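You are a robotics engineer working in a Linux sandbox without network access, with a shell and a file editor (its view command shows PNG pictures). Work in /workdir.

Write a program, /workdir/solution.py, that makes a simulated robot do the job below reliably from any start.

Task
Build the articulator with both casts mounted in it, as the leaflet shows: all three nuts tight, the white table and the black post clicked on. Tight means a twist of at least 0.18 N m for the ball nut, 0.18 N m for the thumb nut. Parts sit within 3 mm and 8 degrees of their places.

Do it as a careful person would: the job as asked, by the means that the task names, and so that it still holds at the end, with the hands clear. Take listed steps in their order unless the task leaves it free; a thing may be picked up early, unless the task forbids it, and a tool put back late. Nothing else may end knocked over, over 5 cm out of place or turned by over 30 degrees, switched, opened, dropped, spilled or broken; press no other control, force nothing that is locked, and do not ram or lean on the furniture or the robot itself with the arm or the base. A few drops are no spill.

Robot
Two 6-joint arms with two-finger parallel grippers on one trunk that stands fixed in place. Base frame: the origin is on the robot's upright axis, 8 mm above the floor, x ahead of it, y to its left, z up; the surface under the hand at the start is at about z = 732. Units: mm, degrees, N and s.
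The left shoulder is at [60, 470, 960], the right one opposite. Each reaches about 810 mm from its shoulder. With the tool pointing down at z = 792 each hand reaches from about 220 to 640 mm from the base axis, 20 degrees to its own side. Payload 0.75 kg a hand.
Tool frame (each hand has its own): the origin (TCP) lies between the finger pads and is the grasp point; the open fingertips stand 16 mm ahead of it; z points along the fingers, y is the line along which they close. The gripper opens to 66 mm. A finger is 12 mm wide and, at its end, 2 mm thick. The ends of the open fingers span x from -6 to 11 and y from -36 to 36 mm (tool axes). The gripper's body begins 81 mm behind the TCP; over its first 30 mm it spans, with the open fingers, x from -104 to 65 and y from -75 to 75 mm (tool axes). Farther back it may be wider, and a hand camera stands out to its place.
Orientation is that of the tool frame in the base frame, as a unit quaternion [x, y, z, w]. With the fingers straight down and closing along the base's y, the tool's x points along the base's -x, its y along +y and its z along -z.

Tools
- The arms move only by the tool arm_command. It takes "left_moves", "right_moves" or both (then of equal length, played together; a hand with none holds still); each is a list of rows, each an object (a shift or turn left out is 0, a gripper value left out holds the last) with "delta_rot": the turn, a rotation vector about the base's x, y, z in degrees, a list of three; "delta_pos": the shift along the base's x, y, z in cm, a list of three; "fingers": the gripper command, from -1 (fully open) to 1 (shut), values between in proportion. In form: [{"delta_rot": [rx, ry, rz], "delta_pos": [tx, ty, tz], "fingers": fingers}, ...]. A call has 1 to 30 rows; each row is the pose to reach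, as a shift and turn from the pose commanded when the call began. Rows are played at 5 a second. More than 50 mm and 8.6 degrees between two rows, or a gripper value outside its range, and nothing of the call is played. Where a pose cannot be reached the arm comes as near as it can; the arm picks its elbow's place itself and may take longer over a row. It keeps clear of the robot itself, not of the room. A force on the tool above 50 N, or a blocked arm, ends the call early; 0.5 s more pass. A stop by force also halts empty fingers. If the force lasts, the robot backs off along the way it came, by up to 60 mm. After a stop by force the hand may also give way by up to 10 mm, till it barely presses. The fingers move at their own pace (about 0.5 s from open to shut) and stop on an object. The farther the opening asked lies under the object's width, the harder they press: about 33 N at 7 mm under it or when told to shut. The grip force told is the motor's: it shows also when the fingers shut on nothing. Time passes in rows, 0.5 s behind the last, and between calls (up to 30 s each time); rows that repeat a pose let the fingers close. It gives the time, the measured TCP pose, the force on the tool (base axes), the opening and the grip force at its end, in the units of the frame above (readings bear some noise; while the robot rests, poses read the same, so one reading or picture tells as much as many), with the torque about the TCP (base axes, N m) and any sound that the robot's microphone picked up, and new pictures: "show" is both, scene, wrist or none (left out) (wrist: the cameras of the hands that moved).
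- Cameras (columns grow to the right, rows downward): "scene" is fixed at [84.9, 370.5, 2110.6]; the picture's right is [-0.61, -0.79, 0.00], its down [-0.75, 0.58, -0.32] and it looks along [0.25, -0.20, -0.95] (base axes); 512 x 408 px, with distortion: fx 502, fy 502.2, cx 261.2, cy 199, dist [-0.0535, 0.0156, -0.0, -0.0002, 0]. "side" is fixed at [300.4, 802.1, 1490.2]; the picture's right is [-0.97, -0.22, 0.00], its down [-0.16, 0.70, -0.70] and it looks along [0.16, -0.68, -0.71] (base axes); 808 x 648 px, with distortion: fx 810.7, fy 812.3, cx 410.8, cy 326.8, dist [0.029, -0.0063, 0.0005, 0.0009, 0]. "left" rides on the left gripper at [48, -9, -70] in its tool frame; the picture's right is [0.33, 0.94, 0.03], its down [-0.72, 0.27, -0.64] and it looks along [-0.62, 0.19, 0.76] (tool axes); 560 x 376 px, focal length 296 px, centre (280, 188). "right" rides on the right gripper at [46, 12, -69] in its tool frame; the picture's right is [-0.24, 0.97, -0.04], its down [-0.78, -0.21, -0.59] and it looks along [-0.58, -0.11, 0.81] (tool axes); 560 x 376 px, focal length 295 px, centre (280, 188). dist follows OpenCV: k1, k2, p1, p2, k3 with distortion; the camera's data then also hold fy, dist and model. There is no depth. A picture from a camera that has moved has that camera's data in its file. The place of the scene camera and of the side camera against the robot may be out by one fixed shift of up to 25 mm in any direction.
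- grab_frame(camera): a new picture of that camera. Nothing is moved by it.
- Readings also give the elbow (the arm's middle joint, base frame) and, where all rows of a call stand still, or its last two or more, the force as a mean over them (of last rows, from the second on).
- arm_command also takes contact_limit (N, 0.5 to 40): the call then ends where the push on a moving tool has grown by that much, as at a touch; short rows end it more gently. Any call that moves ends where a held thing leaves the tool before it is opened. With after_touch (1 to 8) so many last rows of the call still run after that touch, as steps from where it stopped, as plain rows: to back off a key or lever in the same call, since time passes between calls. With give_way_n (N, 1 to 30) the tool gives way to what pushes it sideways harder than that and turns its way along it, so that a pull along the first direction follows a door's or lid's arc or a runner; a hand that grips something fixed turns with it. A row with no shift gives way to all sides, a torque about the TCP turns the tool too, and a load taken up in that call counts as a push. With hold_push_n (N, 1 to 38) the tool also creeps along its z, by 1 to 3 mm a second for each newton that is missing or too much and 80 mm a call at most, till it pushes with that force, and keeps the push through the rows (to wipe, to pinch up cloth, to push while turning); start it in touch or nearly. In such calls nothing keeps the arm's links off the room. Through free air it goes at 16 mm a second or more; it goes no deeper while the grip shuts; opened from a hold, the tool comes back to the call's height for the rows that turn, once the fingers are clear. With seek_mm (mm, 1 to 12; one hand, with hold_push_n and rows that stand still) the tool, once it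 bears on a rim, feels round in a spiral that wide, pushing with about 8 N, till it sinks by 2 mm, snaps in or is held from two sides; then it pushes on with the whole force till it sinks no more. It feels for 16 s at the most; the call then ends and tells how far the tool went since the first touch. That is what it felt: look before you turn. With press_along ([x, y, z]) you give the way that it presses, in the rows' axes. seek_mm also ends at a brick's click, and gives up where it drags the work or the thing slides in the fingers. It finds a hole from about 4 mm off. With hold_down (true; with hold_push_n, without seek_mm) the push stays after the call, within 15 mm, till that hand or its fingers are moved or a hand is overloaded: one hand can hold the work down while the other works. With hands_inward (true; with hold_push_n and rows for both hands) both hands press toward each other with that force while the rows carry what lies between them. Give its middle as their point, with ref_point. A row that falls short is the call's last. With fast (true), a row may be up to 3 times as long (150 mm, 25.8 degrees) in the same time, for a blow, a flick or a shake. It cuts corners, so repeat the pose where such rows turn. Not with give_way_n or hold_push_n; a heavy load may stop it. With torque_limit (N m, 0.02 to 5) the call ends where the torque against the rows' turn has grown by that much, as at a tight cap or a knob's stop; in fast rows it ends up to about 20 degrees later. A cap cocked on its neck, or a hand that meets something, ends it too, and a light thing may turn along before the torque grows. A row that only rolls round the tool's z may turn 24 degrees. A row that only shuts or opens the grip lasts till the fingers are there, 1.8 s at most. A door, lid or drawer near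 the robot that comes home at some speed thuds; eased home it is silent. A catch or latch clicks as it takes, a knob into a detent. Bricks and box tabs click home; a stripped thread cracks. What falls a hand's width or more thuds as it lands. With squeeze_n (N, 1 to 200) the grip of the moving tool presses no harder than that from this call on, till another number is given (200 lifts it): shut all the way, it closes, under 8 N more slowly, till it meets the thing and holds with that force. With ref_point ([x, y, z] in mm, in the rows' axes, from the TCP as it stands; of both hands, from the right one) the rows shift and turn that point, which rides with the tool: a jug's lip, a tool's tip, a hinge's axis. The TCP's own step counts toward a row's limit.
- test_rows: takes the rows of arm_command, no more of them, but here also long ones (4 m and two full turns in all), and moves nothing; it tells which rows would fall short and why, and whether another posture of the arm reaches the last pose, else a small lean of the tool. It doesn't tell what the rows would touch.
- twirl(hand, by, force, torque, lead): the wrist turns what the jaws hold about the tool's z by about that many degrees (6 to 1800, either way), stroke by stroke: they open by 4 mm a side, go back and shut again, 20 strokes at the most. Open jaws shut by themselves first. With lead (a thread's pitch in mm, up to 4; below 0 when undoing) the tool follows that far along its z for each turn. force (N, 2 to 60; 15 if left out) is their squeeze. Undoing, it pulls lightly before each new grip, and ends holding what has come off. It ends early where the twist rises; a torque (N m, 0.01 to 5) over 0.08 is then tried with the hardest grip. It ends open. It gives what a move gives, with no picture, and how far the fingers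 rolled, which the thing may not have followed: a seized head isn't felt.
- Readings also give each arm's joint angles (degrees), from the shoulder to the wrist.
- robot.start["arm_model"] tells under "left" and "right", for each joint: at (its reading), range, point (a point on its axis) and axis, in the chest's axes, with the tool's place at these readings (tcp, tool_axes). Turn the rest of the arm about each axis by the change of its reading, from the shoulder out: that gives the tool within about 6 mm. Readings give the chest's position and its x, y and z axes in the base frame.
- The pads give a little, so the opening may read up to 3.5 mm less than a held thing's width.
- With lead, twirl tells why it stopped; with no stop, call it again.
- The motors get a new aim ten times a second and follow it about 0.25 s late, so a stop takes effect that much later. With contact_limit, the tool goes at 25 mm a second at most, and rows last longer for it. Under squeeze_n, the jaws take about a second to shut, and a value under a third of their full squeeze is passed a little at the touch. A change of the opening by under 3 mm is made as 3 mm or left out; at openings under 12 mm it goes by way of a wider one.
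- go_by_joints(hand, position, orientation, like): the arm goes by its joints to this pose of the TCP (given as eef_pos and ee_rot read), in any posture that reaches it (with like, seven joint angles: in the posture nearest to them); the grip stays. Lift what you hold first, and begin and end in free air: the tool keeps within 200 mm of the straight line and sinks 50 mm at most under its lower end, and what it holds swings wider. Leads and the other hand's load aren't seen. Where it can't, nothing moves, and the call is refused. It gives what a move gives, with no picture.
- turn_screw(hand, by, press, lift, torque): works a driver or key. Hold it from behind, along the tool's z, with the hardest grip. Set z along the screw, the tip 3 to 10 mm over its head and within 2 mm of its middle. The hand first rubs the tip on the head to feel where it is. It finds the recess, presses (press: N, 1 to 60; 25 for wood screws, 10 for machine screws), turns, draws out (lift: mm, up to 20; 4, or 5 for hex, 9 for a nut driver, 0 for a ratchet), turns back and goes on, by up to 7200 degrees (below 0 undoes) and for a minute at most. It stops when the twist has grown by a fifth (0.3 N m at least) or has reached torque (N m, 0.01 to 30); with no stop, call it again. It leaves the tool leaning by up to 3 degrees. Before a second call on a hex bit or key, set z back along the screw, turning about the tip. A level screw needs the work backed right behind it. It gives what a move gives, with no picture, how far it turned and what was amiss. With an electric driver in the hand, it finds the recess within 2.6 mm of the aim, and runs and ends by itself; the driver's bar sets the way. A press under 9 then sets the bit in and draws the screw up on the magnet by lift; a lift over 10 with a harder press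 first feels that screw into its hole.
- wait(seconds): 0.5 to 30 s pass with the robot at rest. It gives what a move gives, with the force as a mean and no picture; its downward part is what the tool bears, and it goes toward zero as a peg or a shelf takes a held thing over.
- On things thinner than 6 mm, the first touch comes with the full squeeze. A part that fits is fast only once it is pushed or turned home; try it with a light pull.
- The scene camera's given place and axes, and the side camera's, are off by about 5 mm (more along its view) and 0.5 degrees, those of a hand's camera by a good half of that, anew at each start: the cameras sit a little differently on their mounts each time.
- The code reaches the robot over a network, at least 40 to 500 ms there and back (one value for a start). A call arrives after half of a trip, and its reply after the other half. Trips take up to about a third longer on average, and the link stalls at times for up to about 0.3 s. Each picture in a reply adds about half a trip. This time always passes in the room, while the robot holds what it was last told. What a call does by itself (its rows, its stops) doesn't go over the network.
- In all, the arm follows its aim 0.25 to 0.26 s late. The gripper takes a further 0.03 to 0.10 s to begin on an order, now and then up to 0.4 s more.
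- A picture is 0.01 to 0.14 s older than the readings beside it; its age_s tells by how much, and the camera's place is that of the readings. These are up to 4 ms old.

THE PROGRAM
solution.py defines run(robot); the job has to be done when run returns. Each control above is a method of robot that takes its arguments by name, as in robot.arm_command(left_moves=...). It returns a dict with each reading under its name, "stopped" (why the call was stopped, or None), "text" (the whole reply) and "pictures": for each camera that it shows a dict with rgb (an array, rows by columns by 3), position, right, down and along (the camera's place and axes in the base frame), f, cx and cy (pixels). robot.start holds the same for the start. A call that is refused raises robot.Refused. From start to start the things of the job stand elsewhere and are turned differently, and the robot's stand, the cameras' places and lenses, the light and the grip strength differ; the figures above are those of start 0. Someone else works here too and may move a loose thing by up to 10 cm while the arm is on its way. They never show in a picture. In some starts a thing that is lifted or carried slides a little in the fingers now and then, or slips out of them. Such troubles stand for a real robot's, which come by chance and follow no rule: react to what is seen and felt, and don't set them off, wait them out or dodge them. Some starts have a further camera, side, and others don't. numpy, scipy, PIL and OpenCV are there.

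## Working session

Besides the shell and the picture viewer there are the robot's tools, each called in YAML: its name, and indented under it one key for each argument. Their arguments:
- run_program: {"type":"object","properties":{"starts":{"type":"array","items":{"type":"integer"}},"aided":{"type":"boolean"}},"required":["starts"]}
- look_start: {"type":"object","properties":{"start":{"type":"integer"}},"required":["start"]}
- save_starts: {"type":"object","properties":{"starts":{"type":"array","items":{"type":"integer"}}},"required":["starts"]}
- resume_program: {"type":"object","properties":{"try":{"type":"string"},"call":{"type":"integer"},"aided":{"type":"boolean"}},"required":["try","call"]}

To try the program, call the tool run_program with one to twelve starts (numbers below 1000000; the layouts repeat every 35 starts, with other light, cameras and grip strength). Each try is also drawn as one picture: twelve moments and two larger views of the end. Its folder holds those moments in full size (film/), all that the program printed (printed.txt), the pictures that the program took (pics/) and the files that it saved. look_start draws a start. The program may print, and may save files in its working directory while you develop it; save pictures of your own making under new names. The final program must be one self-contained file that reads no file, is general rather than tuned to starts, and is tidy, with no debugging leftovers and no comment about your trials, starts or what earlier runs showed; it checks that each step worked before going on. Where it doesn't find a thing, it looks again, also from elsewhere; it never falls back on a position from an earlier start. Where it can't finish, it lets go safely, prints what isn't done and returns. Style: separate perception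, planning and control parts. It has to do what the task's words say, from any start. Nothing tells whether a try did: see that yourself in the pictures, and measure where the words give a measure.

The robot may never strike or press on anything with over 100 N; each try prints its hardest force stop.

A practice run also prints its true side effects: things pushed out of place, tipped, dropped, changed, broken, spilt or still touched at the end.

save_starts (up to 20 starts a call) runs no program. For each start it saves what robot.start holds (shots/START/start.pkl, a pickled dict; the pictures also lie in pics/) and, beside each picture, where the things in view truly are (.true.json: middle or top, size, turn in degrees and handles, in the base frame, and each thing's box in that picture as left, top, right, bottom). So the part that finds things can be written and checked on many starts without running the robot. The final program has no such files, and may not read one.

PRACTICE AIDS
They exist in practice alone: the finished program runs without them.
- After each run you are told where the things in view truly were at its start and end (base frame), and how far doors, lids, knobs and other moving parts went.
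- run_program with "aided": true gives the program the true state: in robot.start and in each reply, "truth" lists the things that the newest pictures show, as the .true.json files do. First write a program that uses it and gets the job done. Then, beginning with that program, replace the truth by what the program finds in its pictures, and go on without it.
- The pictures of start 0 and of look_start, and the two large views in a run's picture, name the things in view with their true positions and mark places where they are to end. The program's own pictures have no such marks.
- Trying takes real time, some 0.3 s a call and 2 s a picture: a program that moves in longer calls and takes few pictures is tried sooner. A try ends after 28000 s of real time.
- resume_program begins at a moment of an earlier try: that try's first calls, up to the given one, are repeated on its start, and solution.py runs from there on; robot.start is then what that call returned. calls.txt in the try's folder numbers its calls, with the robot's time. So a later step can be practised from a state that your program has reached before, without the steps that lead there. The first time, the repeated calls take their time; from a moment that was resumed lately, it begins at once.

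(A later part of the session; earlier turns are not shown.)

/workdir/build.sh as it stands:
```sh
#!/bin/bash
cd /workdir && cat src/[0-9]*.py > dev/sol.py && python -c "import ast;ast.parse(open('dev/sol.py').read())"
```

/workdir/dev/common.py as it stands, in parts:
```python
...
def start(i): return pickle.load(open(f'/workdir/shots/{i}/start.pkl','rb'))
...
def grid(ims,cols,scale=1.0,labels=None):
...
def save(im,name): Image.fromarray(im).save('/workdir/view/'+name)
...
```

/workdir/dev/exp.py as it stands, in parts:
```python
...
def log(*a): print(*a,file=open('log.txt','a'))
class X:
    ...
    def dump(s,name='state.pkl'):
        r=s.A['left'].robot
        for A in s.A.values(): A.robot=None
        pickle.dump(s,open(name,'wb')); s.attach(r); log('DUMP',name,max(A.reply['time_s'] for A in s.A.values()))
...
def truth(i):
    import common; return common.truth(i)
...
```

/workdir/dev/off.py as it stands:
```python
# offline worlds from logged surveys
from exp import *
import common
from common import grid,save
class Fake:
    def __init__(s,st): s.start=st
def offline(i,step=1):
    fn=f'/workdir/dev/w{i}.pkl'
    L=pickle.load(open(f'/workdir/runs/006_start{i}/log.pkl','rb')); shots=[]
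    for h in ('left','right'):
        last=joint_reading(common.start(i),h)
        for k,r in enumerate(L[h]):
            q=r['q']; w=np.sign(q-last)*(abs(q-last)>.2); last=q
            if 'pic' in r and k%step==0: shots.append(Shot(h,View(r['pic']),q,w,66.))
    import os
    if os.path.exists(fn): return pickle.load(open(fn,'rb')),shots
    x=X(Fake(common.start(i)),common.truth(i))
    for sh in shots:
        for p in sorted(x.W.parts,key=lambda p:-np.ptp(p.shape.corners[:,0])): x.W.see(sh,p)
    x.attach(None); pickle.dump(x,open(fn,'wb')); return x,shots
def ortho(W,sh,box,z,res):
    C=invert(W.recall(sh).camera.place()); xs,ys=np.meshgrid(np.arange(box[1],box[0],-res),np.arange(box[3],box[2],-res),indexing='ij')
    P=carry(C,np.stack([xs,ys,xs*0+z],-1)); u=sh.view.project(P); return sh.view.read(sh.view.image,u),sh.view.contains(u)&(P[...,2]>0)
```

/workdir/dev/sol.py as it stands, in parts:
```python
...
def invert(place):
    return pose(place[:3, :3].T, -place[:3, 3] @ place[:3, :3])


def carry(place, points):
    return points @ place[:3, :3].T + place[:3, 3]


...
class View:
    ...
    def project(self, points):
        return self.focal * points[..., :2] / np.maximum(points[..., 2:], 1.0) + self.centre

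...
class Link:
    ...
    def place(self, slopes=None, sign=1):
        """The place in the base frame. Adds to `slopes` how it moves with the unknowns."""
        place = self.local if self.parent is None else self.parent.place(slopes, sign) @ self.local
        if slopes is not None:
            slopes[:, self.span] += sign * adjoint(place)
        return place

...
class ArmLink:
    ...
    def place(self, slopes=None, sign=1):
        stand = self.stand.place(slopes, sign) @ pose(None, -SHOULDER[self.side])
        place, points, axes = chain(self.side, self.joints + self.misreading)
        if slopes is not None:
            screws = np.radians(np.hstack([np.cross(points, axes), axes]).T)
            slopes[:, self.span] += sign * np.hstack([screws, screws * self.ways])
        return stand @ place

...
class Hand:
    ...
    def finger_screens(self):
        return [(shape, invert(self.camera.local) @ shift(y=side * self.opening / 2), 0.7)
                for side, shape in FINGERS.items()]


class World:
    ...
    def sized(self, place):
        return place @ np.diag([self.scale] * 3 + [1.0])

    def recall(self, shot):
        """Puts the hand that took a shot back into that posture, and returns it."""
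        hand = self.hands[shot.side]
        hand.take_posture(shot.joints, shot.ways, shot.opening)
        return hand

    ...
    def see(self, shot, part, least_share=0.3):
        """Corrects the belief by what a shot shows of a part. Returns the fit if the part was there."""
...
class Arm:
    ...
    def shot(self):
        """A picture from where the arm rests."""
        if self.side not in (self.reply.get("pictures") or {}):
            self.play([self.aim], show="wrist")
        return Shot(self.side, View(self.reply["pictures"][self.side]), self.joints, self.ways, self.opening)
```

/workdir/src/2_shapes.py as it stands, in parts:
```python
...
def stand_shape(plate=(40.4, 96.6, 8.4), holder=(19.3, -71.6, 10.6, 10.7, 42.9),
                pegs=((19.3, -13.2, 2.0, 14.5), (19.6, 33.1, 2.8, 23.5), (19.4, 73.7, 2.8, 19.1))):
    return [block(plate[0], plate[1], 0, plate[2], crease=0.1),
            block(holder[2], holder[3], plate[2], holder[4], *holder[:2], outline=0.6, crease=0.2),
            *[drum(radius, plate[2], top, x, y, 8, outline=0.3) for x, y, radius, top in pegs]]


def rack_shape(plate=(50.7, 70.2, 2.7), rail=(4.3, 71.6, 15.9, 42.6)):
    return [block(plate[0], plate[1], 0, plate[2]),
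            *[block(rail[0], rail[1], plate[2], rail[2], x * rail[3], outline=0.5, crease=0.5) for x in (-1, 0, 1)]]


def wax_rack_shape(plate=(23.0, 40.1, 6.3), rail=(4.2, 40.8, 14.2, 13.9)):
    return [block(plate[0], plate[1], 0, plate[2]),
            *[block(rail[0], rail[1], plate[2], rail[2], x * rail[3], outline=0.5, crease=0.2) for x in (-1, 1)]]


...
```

View /workdir/view/a.png

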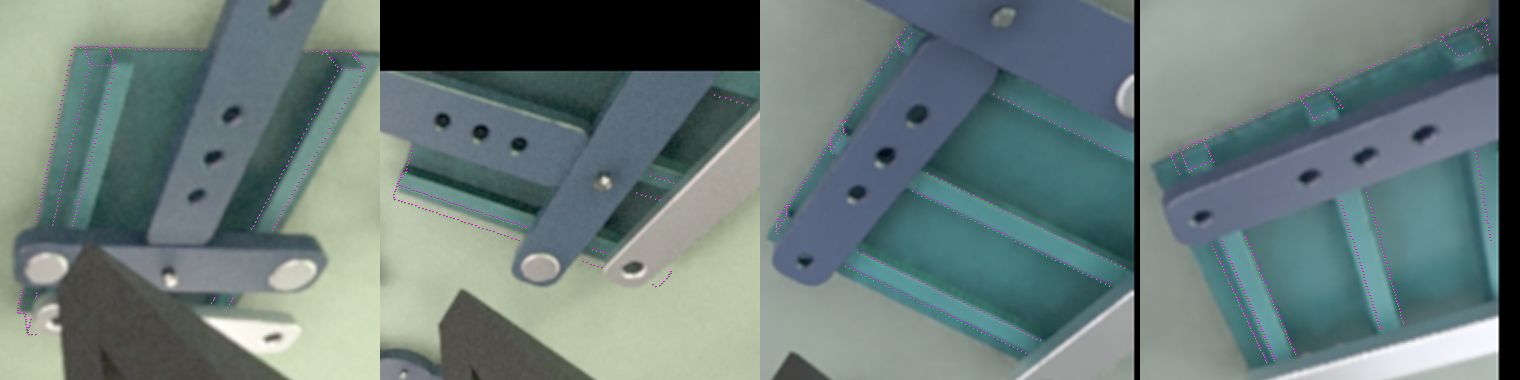

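```bash
cd /workdir; sed -i 's/plate=(50.7, 70.2, 2.7), rail=(4.3, 71.6, 15.9, 42.6)/plate=(51.0, 69.5, 5.5), rail=(4.2, 68.0, 15.8, 41.0)/; s/x \* rail\[3\], outline=0.5, crease=0.5) for x in (-1, 0, 1)/x * rail[3], outline=0.2, crease=0.1) for x in (-1, 0, 1)/; s/(19.4, 73.7, 2.8, 19.1)/(19.4, 73.7, 2.8, 23.5)/; s/rail=(4.2, 40.8, 14.2, 13.9)/rail=(4.2, 40.4, 15.0, 13.9)/' src/2_shapes.py; ./build.sh; cd dev; cat > col.py <<'E'
from off import *
def sil(W,sh,p,shrink=1):
    C=invert(W.recall(sh).camera.place())@W.sized(p.place()); m=np.zeros(sh.view.image.shape[:2],np.uint8)
    for s in p.shape.solids: cv2.fillConvexPoly(m,cv2.convexHull(sh.view.project(carry(C,s.corners)).round().astype(np.int32)),1)
    return m
D=[]
for i in range(35):
    x=X(Fake(common.start(i)),common.truth(i)); W=x.W
    for A in x.A.values():
        sh=A.shot(); ok=[p for p in sorted(W.parts,key=lambda p:-np.ptp(p.shape.corners[:,0])) if W.see(sh,p,.6)]
        if len(ok)<3: continue
        v=sh.view; fm=np.zeros(v.image.shape[:2],np.uint8)
        for shape,pl,_ in A.hand.finger_screens():
            for s in shape.solids: cv2.fillConvexPoly(fm,cv2.convexHull(v.project(carry(pl,s.corners)).round().astype(np.int32)),1)
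        fm=cv2.dilate(fm,np.ones((15,15)))>0; M={p:sil(W,sh,p) for p in W.parts}; tot=sum(M.values())
        C=A.hand.camera.place(); uu,vv=np.meshgrid(np.arange(560),np.arange(376)); r=np.stack([(uu-280)/v.focal,(vv-188)/v.focal,uu*0+1],-1)@C[:3,:3].T; P=C[:3,3]+r*((W.bench_height-C[2,3])/np.minimum(r[...,2:],-.01))
        b=(P[...,0]>330)&(P[...,0]<560)&(abs(P[...,1])<420)&~fm&(tot==0); L=np.log(v.image+10); bc=np.median(L[b],0)
        D.append((i,'bench',bc,L[b][::40]-bc))
        for p in ok:
            m=(cv2.erode(M[p],np.ones((3,3)))>0)&~fm&(tot==1)
            if m.sum()>20: D.append((i,p.kind.name,bc,L[m][::max(1,m.sum()//150)]-bc))
pickle.dump(D,open('col.pkl','wb'))
E
OPENBLAS_NUM_THREADS=1 python col.py; cat > t3.py <<'E'
from off import *
D=pickle.load(open('col.pkl','rb')); T=np.array([[1,1,1],[3,-3,0],[1.5,1.5,-3]])/3; ims=[]; np.set_printoptions(precision=2)
B=np.array([d[2] for d in D if d[1]=='bench'])@T.T; print('bench abs',B.mean(0),B.std(0))
for n in sorted({d[1] for d in D}):
    E=[d for d in D if d[1]==n]; F=np.vstack([d[3] for d in E])@T.T; md=np.array([np.median(d[3],0) for d in E])@T.T; ab=np.array([np.median(d[3],0)+d[2] for d in E])@T.T
    print(n,len(E),md.mean(0),'sd of medians',md.std(0),'abs',ab.std(0),'pix',F.std(0))
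    im=np.zeros((200,400,3),np.uint8); im[::40]=60; im[:,::40]=60; im[120]=120; im[:,80]=120; im[:,320]=120
    for f in F:
        for u,v in ((80+f[1]*80,120-f[2]*80),(320+f[0]*60,120-f[2]*80)):
            if 0<=u<400 and 0<=v<200: im[int(v),int(u)]=np.minimum(im[int(v),int(u)].astype(int)+(70,40,20),255)
    cv2.putText(im,n,(150,14),0,.5,(255,255,0)); ims.append(im)
save(grid(ims,4),'a.png')
E
rm -f ../view/a.png; python t3.py
```

```text
bench abs [ 4.88 -0.12  0.07] [0.15 0.05 0.06]
ball nut 50 [-0.55  0.29  0.82] sd of medians [0.18 0.05 0.2 ] abs [0.19 0.07 0.21] pix [0.46 0.12 0.47]
bench 69 [ 0. -0.  0.] sd of medians [0. 0. 0.] abs [0.15 0.05 0.06] pix [0.27 0.18 0.13]
black plate 26 [-1.09  0.12 -0.04] sd of medians [0.13 0.03 0.02] abs [0.12 0.05 0.05] pix [0.23 0.05 0.04]
blue cast 22 [0.42 0.11 0.  ] sd of medians [0.16 0.03 0.04] abs [0.14 0.05 0.06] pix [0.28 0.11 0.1 ]
column 48 [-0.24 -0.   -0.03] sd of medians [0.13 0.04 0.05] abs [0.18 0.06 0.07] pix [0.36 0.09 0.07]
cross bar 30 [ 0.16  0.12 -0.04] sd of medians [0.19 0.02 0.03] abs [0.19 0.06 0.05] pix [0.41 0.1  0.06]
frame 31 [-0.66 -0.11 -0.44] sd of medians [0.12 0.04 0.05] abs [0.12 0.06 0.08] pix [0.19 0.06 0.12]
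incisal pin 26 [-0.21 -0.04 -0.1 ] sd of medians [0.27 0.22 0.1 ] abs [0.23 0.23 0.12] pix [0.38 0.3  0.18]
pin table 22 [0.47 0.13 0.01] sd of medians [0.11 0.03 0.04] abs [0.15 0.06 0.06] pix [0.2  0.03 0.04]
prop post 26 [-0.88  0.08 -0.02] sd of medians [0.17 0.03 0.04] abs [0.17 0.05 0.08] pix [0.29 0.07 0.06]
red plate 28 [-0.62  1.13  0.57] sd of medians [0.17 0.17 0.26] abs [0.16 0.18 0.25] pix [0.27 0.28 0.28]
thumb nut 25 [-1.02  0.08 -0.02] sd of medians [0.18 0.03 0.04] abs [0.15 0.06 0.06] pix [0.29 0.06 0.05]
upper arm 31 [-0.62 -0.11 -0.41] sd of medians [0.1  0.05 0.07] abs [0.14 0.07 0.08] pix [0.29 0.09 0.14]
wax bite 33 [-0.05  0.73  0.2 ] sd of medians [0.11 0.08 0.1 ] abs [0.14 0.09 0.1 ] pix [0.15 0.1  0.1 ]
yellow cast 24 [-0.04  0.22  0.51] sd of medians [0.14 0.04 0.1 ] abs [0.13 0.07 0.11] pix [0.2  0.06 0.15]
```

View /workdir/view/a.png

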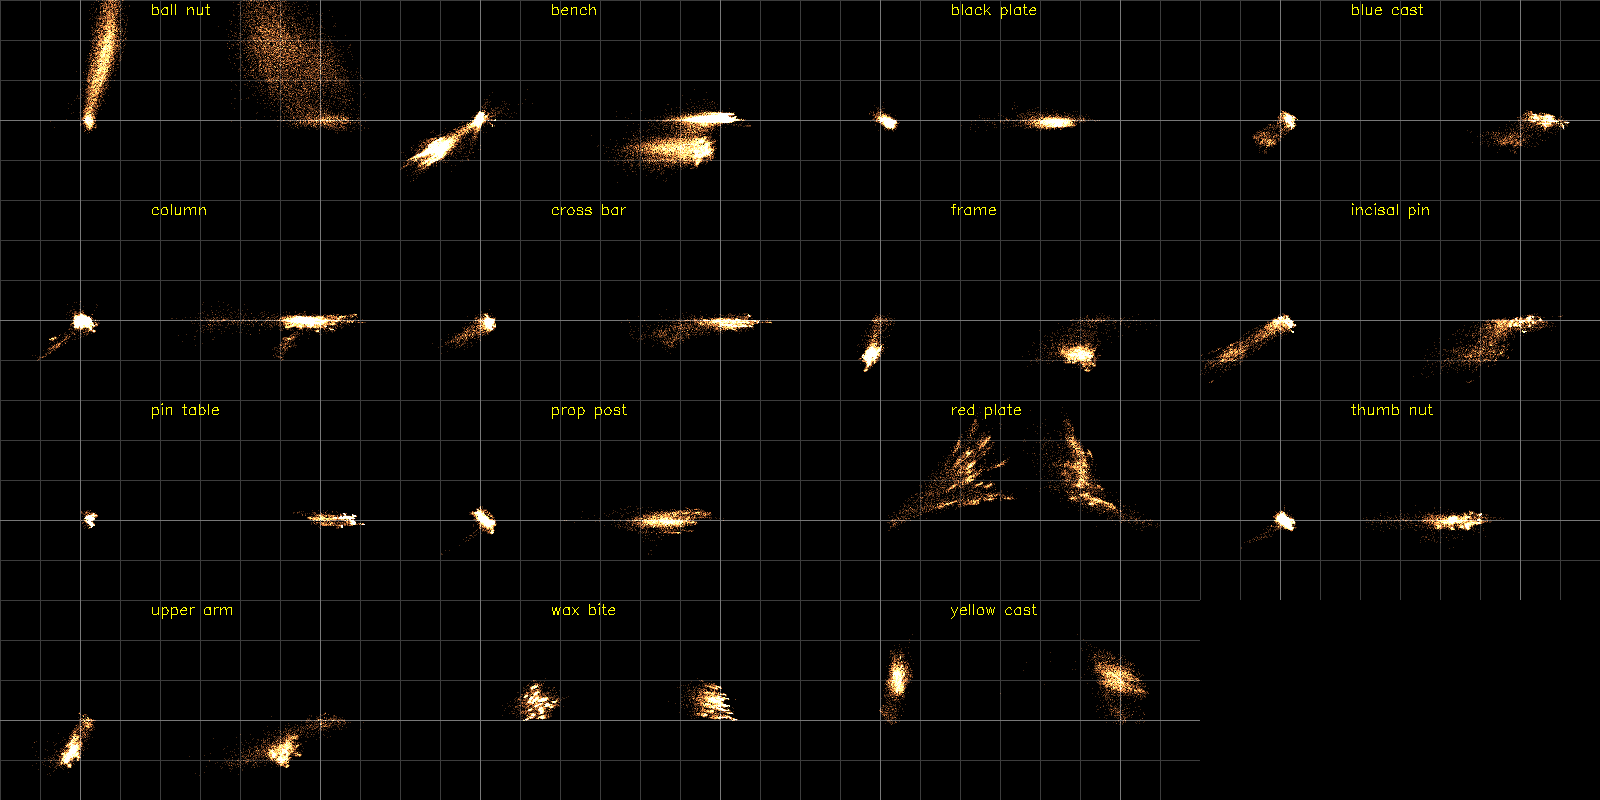

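```bash
cd /workdir; cat build.sh; wc -l src/*.py; cat src/0_head.py src/1_geometry.py
```

```text
#!/bin/bash
cd /workdir && cat src/[0-9]*.py > dev/sol.py && python -c "import ast;ast.parse(open('dev/sol.py').read())"
   19 src/0_head.py
  242 src/1_geometry.py
  166 src/2_shapes.py
  142 src/3_fit.py
  116 src/4_belief.py
  149 src/5_world.py
   19 src/7_plan.py
  146 src/8_control.py
  999 total
"""Builds the dental articulator with a two-armed robot.

Geometry    rigid motions, the arms' kinematics and the shapes of the parts and the gripper
Perception  finds the parts in the hand cameras' pictures and calibrates the arms on them
Planning    picks the place to build at, and a hand and a grasp for each part
Control     moves the soft arms precisely, and grips, sets down, presses and tightens
Job         the leaflet's steps, each one checked before the next begins

Lengths are in mm, forces in N; joint angles, yaws and leans are in degrees, twists in radians.
"""
from dataclasses import dataclass
from itertools import product

import cv2
import numpy as np
from scipy.linalg import block_diag
from scipy.spatial import ConvexHull
from scipy.spatial.transform import Rotation


# ======================================================================================
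# Geometry
# ======================================================================================

UP = np.array([0.0, 0.0, 1.0])


def rot_x(angle):
    c, s = np.cos(np.radians(angle)), np.sin(np.radians(angle))
    return np.array([[1, 0, 0], [0, c, -s], [0, s, c]])


def rot_y(angle):
    c, s = np.cos(np.radians(angle)), np.sin(np.radians(angle))
    return np.array([[c, 0, s], [0, 1, 0], [-s, 0, c]])


def rot_z(angle):
    c, s = np.cos(np.radians(angle)), np.sin(np.radians(angle))
    return np.array([[c, -s, 0], [s, c, 0], [0, 0, 1]])


def pose(rotation=None, position=(0, 0, 0)):
    result = np.eye(4)
    if rotation is not None:
        result[:3, :3] = rotation
    result[:3, 3] = position
    return result


def shift(x=0.0, y=0.0, z=0.0):
    return pose(None, (x, y, z))


def invert(place):
    return pose(place[:3, :3].T, -place[:3, 3] @ place[:3, :3])


def carry(place, points):
    return points @ place[:3, :3].T + place[:3, 3]


def from_twist(twist):
    return pose(cv2.Rodrigues(np.array(twist[3:], float))[0], twist[:3])


def to_twist(place):
    return np.concatenate([place[:3, 3], Rotation.from_matrix(place[:3, :3]).as_rotvec()])


def adjoint(place):
    """Turns a small motion given in the axes of `place` into the same motion in its parent's."""
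    x, y, z = place[:3, 3]
    result = np.zeros((6, 6))
    result[:3, :3] = result[3:, 3:] = place[:3, :3]
    result[:3, 3:] = np.array([[0, -z, y], [z, 0, -x], [-y, x, 0]]) @ place[:3, :3]
    return result


def spread(lengths, angles):
    """Standard deviations of a twist, from millimetres and degrees."""
    return np.concatenate([np.ones(3) * lengths, np.ones(3) * np.radians(angles)])


def unit(vectors):
    return vectors / np.maximum(np.linalg.norm(vectors, axis=-1, keepdims=True), 1e-9)


def heading(vector):
    return np.degrees(np.arctan2(vector[1], vector[0]))


def wrap(angle, period=360.0):
    return (angle + period / 2) % period - period / 2


def angle_between(a, b):
    return np.degrees(np.arccos(np.clip(unit(a) @ unit(b), -1, 1)))


# ---- Arm kinematics: waist, shoulder, elbow, forearm roll, wrist pitch, tool roll ----

SHOULDER = {"left": np.array([60.0, 470.0, 960.0]), "right": np.array([60.0, -470.0, 960.0])}
UPPER_ARM = np.array([59.55, 0.0, 300.0])
FOREARM = 300.0
WRIST_TO_TOOL = 199.8


def chain(side, joints):
    """The tool's pose, and a point on each joint's axis with that axis."""
    waist = rot_z(joints[0])
    fore = waist @ rot_y(joints[1] + joints[2])
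    rolled = fore @ rot_z(joints[3])
    tool = rolled @ rot_y(joints[4]) @ rot_z(joints[5])
    shoulder = SHOULDER[side]
    elbow = shoulder + waist @ rot_y(joints[1]) @ UPPER_ARM
    wrist = elbow + FOREARM * fore[:, 2]
    points = np.array([shoulder, shoulder, elbow, wrist, wrist, wrist])
    axes = np.array([UP, waist[:, 1], waist[:, 1], fore[:, 2], rolled[:, 1], tool[:, 2]])
    return pose(tool, wrist + WRIST_TO_TOOL * tool[:, 2]), points, axes


def forward(side, joints):
    return chain(side, joints)[0]


def inverse(side, tool):
    """The joint angles that give a tool pose with the elbow up, or None beyond the arm's length."""
    wrist = tool[:3, 3] - WRIST_TO_TOOL * tool[:3, 2] - SHOULDER[side]
    span, upper = np.linalg.norm(wrist), np.linalg.norm(UPPER_ARM)
    if not 50 < span < upper + FOREARM:
        return None
    kink = np.degrees(np.arctan2(UPPER_ARM[0], UPPER_ARM[2]))
    rise = np.arccos((upper ** 2 + span ** 2 - FOREARM ** 2) / (2 * upper * span))
    waist = heading(wrist)
    shoulder = np.degrees(np.arctan2(np.hypot(*wrist[:2]), wrist[2]) - rise) - kink
    elbow = np.degrees(np.arccos((span ** 2 - upper ** 2 - FOREARM ** 2) / (2 * upper * FOREARM))) + kink
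    rest = (rot_z(waist) @ rot_y(shoulder + elbow)).T @ tool[:3, :3]
    pitch = np.degrees(np.arccos(np.clip(rest[2, 2], -1, 1)))
    return np.array([waist, shoulder, elbow, heading(rest[:, 2]), pitch, heading((-rest[2, 0], rest[2, 1]))])


def pointing_down(yaw, lean=0.0):
    """A tool that closes level, its camera on the side away from `yaw` and its fingers leaning toward it."""
    return rot_z(yaw) @ rot_y(180 - lean)


# ---- Shapes ----

class Solid:
    """A convex body. `outline` and `crease` tell how well its contour and its inner edges show."""

    def __init__(self, *layers, outline=1.0, crease=0.0):
        self.corners = np.vstack(layers)
        self.outline, self.crease = outline, crease
        self.hull = ConvexHull(self.corners)
        self.planes = np.unique(self.hull.equations.round(5), axis=0)
        self.centre = (self.corners.min(0) + self.corners.max(0)) / 2
        self.radius = np.linalg.norm(self.corners - self.centre, axis=1).max()

    def edges(self):
        """Both ends of each edge and the normals of the two faces that meet there."""
        face, corner = np.nonzero(self.hull.neighbors > np.arange(len(self.hull.neighbors))[:, None])
        first, second = self.hull.equations[face, :3], self.hull.equations[self.hull.neighbors[face, corner], :3]
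        ends = [self.corners[self.hull.simplices[face, (corner + k) % 3]] for k in (1, 2)]
        bent = np.sum(first * second, axis=1) < 0.9999
        return ends[0][bent], ends[1][bent], first[bent], second[bent]

    def distance(self, points):
        """How far the points lie outside the body at least; negative inside it."""
        return (points @ self.planes[:, :3].T + self.planes[:, 3]).max(axis=1)

    def hides(self, points, eye, margin):
        rays = eye - points
        along = np.clip(np.sum((self.centre - points) * rays, axis=1) / np.sum(rays * rays, axis=1), 0, 1)
        hidden = np.linalg.norm(points + along[:, None] * rays - self.centre, axis=1) < self.radius + margin
        if hidden.any():
            height = points[hidden] @ self.planes[:, :3].T + self.planes[:, 3] - margin
            slope = rays[hidden] @ self.planes[:, :3].T + 1e-9
            crossing = -height / slope
            hidden[hidden] = (np.where(slope < 0, crossing, 0).max(axis=1)
                              < np.where(slope > 0, crossing, 1).min(axis=1))
        return hidden


class Mark:
    """A closed line that shows on a level face, such as the rim of a hole."""

    def __init__(self, corners, crease=1.0, facing=UP):
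        self.corners, self.facing = corners, facing
        self.outline, self.crease = 0.0, crease

    def edges(self):
        normals = np.tile(self.facing, (len(self.corners), 1))
        return self.corners, np.roll(self.corners, 1, axis=0), normals, normals


class Shape:
    """Convex bodies and marks, with sample points along all their edges."""

    STEP = 2.0

    def __init__(self, pieces):
        self.solids = [piece for piece in pieces if isinstance(piece, Solid)]
        self.corners = np.vstack([solid.corners for solid in self.solids])
        self.centre = (self.corners.min(0) + self.corners.max(0)) / 2
        self.radius = np.linalg.norm(self.corners - self.centre, axis=1).max()
        self.height = self.corners[:, 2].max()
        samples = [np.concatenate(column) for column in zip(*map(self.sample, pieces))]
        self.points, self.steps, self.first, self.second, self.outline, self.crease = samples

    def sample(self, piece):
        starts, ends, first, second = piece.edges()
        counts = np.ceil(np.linalg.norm(ends - starts, axis=1) / self.STEP).astype(int)
        edge = np.repeat(np.arange(len(counts)), counts)
        steps = ((ends - starts) / counts[:, None])[edge]
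        points = starts[edge] + steps * (np.arange(len(edge)) - (np.cumsum(counts) - counts)[edge] + 0.5)[:, None]
        sharp = (np.sum(first * second, axis=1) < 0.75) | isinstance(piece, Mark)
        bare = np.ones(len(points), bool)
        for other in self.solids:
            if other is not piece and isinstance(piece, Solid):
                bare &= other.distance(points) > 0.02
        columns = points, steps, first[edge], second[edge], np.full(len(edge), piece.outline), piece.crease * sharp[edge]
        return [column[bare] for column in columns]

    def weights_from(self, eye):
        """How well each edge sample shows from a point, but for what stands before it."""
        rays = eye - self.points
        first, second = np.sum(rays * self.first, axis=1) > 0, np.sum(rays * self.second, axis=1) > 0
        return np.where(first != second, self.outline, self.crease * first)


def ring(radius, z, x=0.0, y=0.0, count=24):
    angles = np.linspace(0, 2 * np.pi, count, endpoint=False)
    radius = radius * (1 + (np.pi / count) ** 2 / 3)
    return np.column_stack([x + radius * np.cos(angles), y + radius * np.sin(angles), np.full(count, z)])


def drum(radius, bottom, top, x=0.0, y=0.0, count=24, **looks):
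    return Solid(ring(radius, bottom, x, y, count), ring(radius, top, x, y, count), **looks)


def oblong(half, near, far, z, corner=0.0):
    """A rectangle from -half to half in x and from near to far in y, with rounded corners."""
    points = []
    for k, (x, y) in enumerate([(half - corner, far - corner), (corner - half, far - corner),
                                (corner - half, near + corner), (half - corner, near + corner)]):
        angles = np.radians(90 * k + np.linspace(0, 90, 5 if corner else 1))
        points += [(x + corner * np.cos(a), y + corner * np.sin(a), z) for a in angles]
    return np.array(points)


def slab(half, near, far, bottom, top, corner=0.0, **looks):
    return Solid(oblong(half, near, far, bottom, corner), oblong(half, near, far, top, corner), **looks)


def mirrored(half_outline, z, size=1.0):
    """A level outline from its half at positive x."""
    half = size * np.array(half_outline, float)
    return np.column_stack([np.vstack([half, half[::-1] * (-1, 1)]), np.full(2 * len(half), z)])
```

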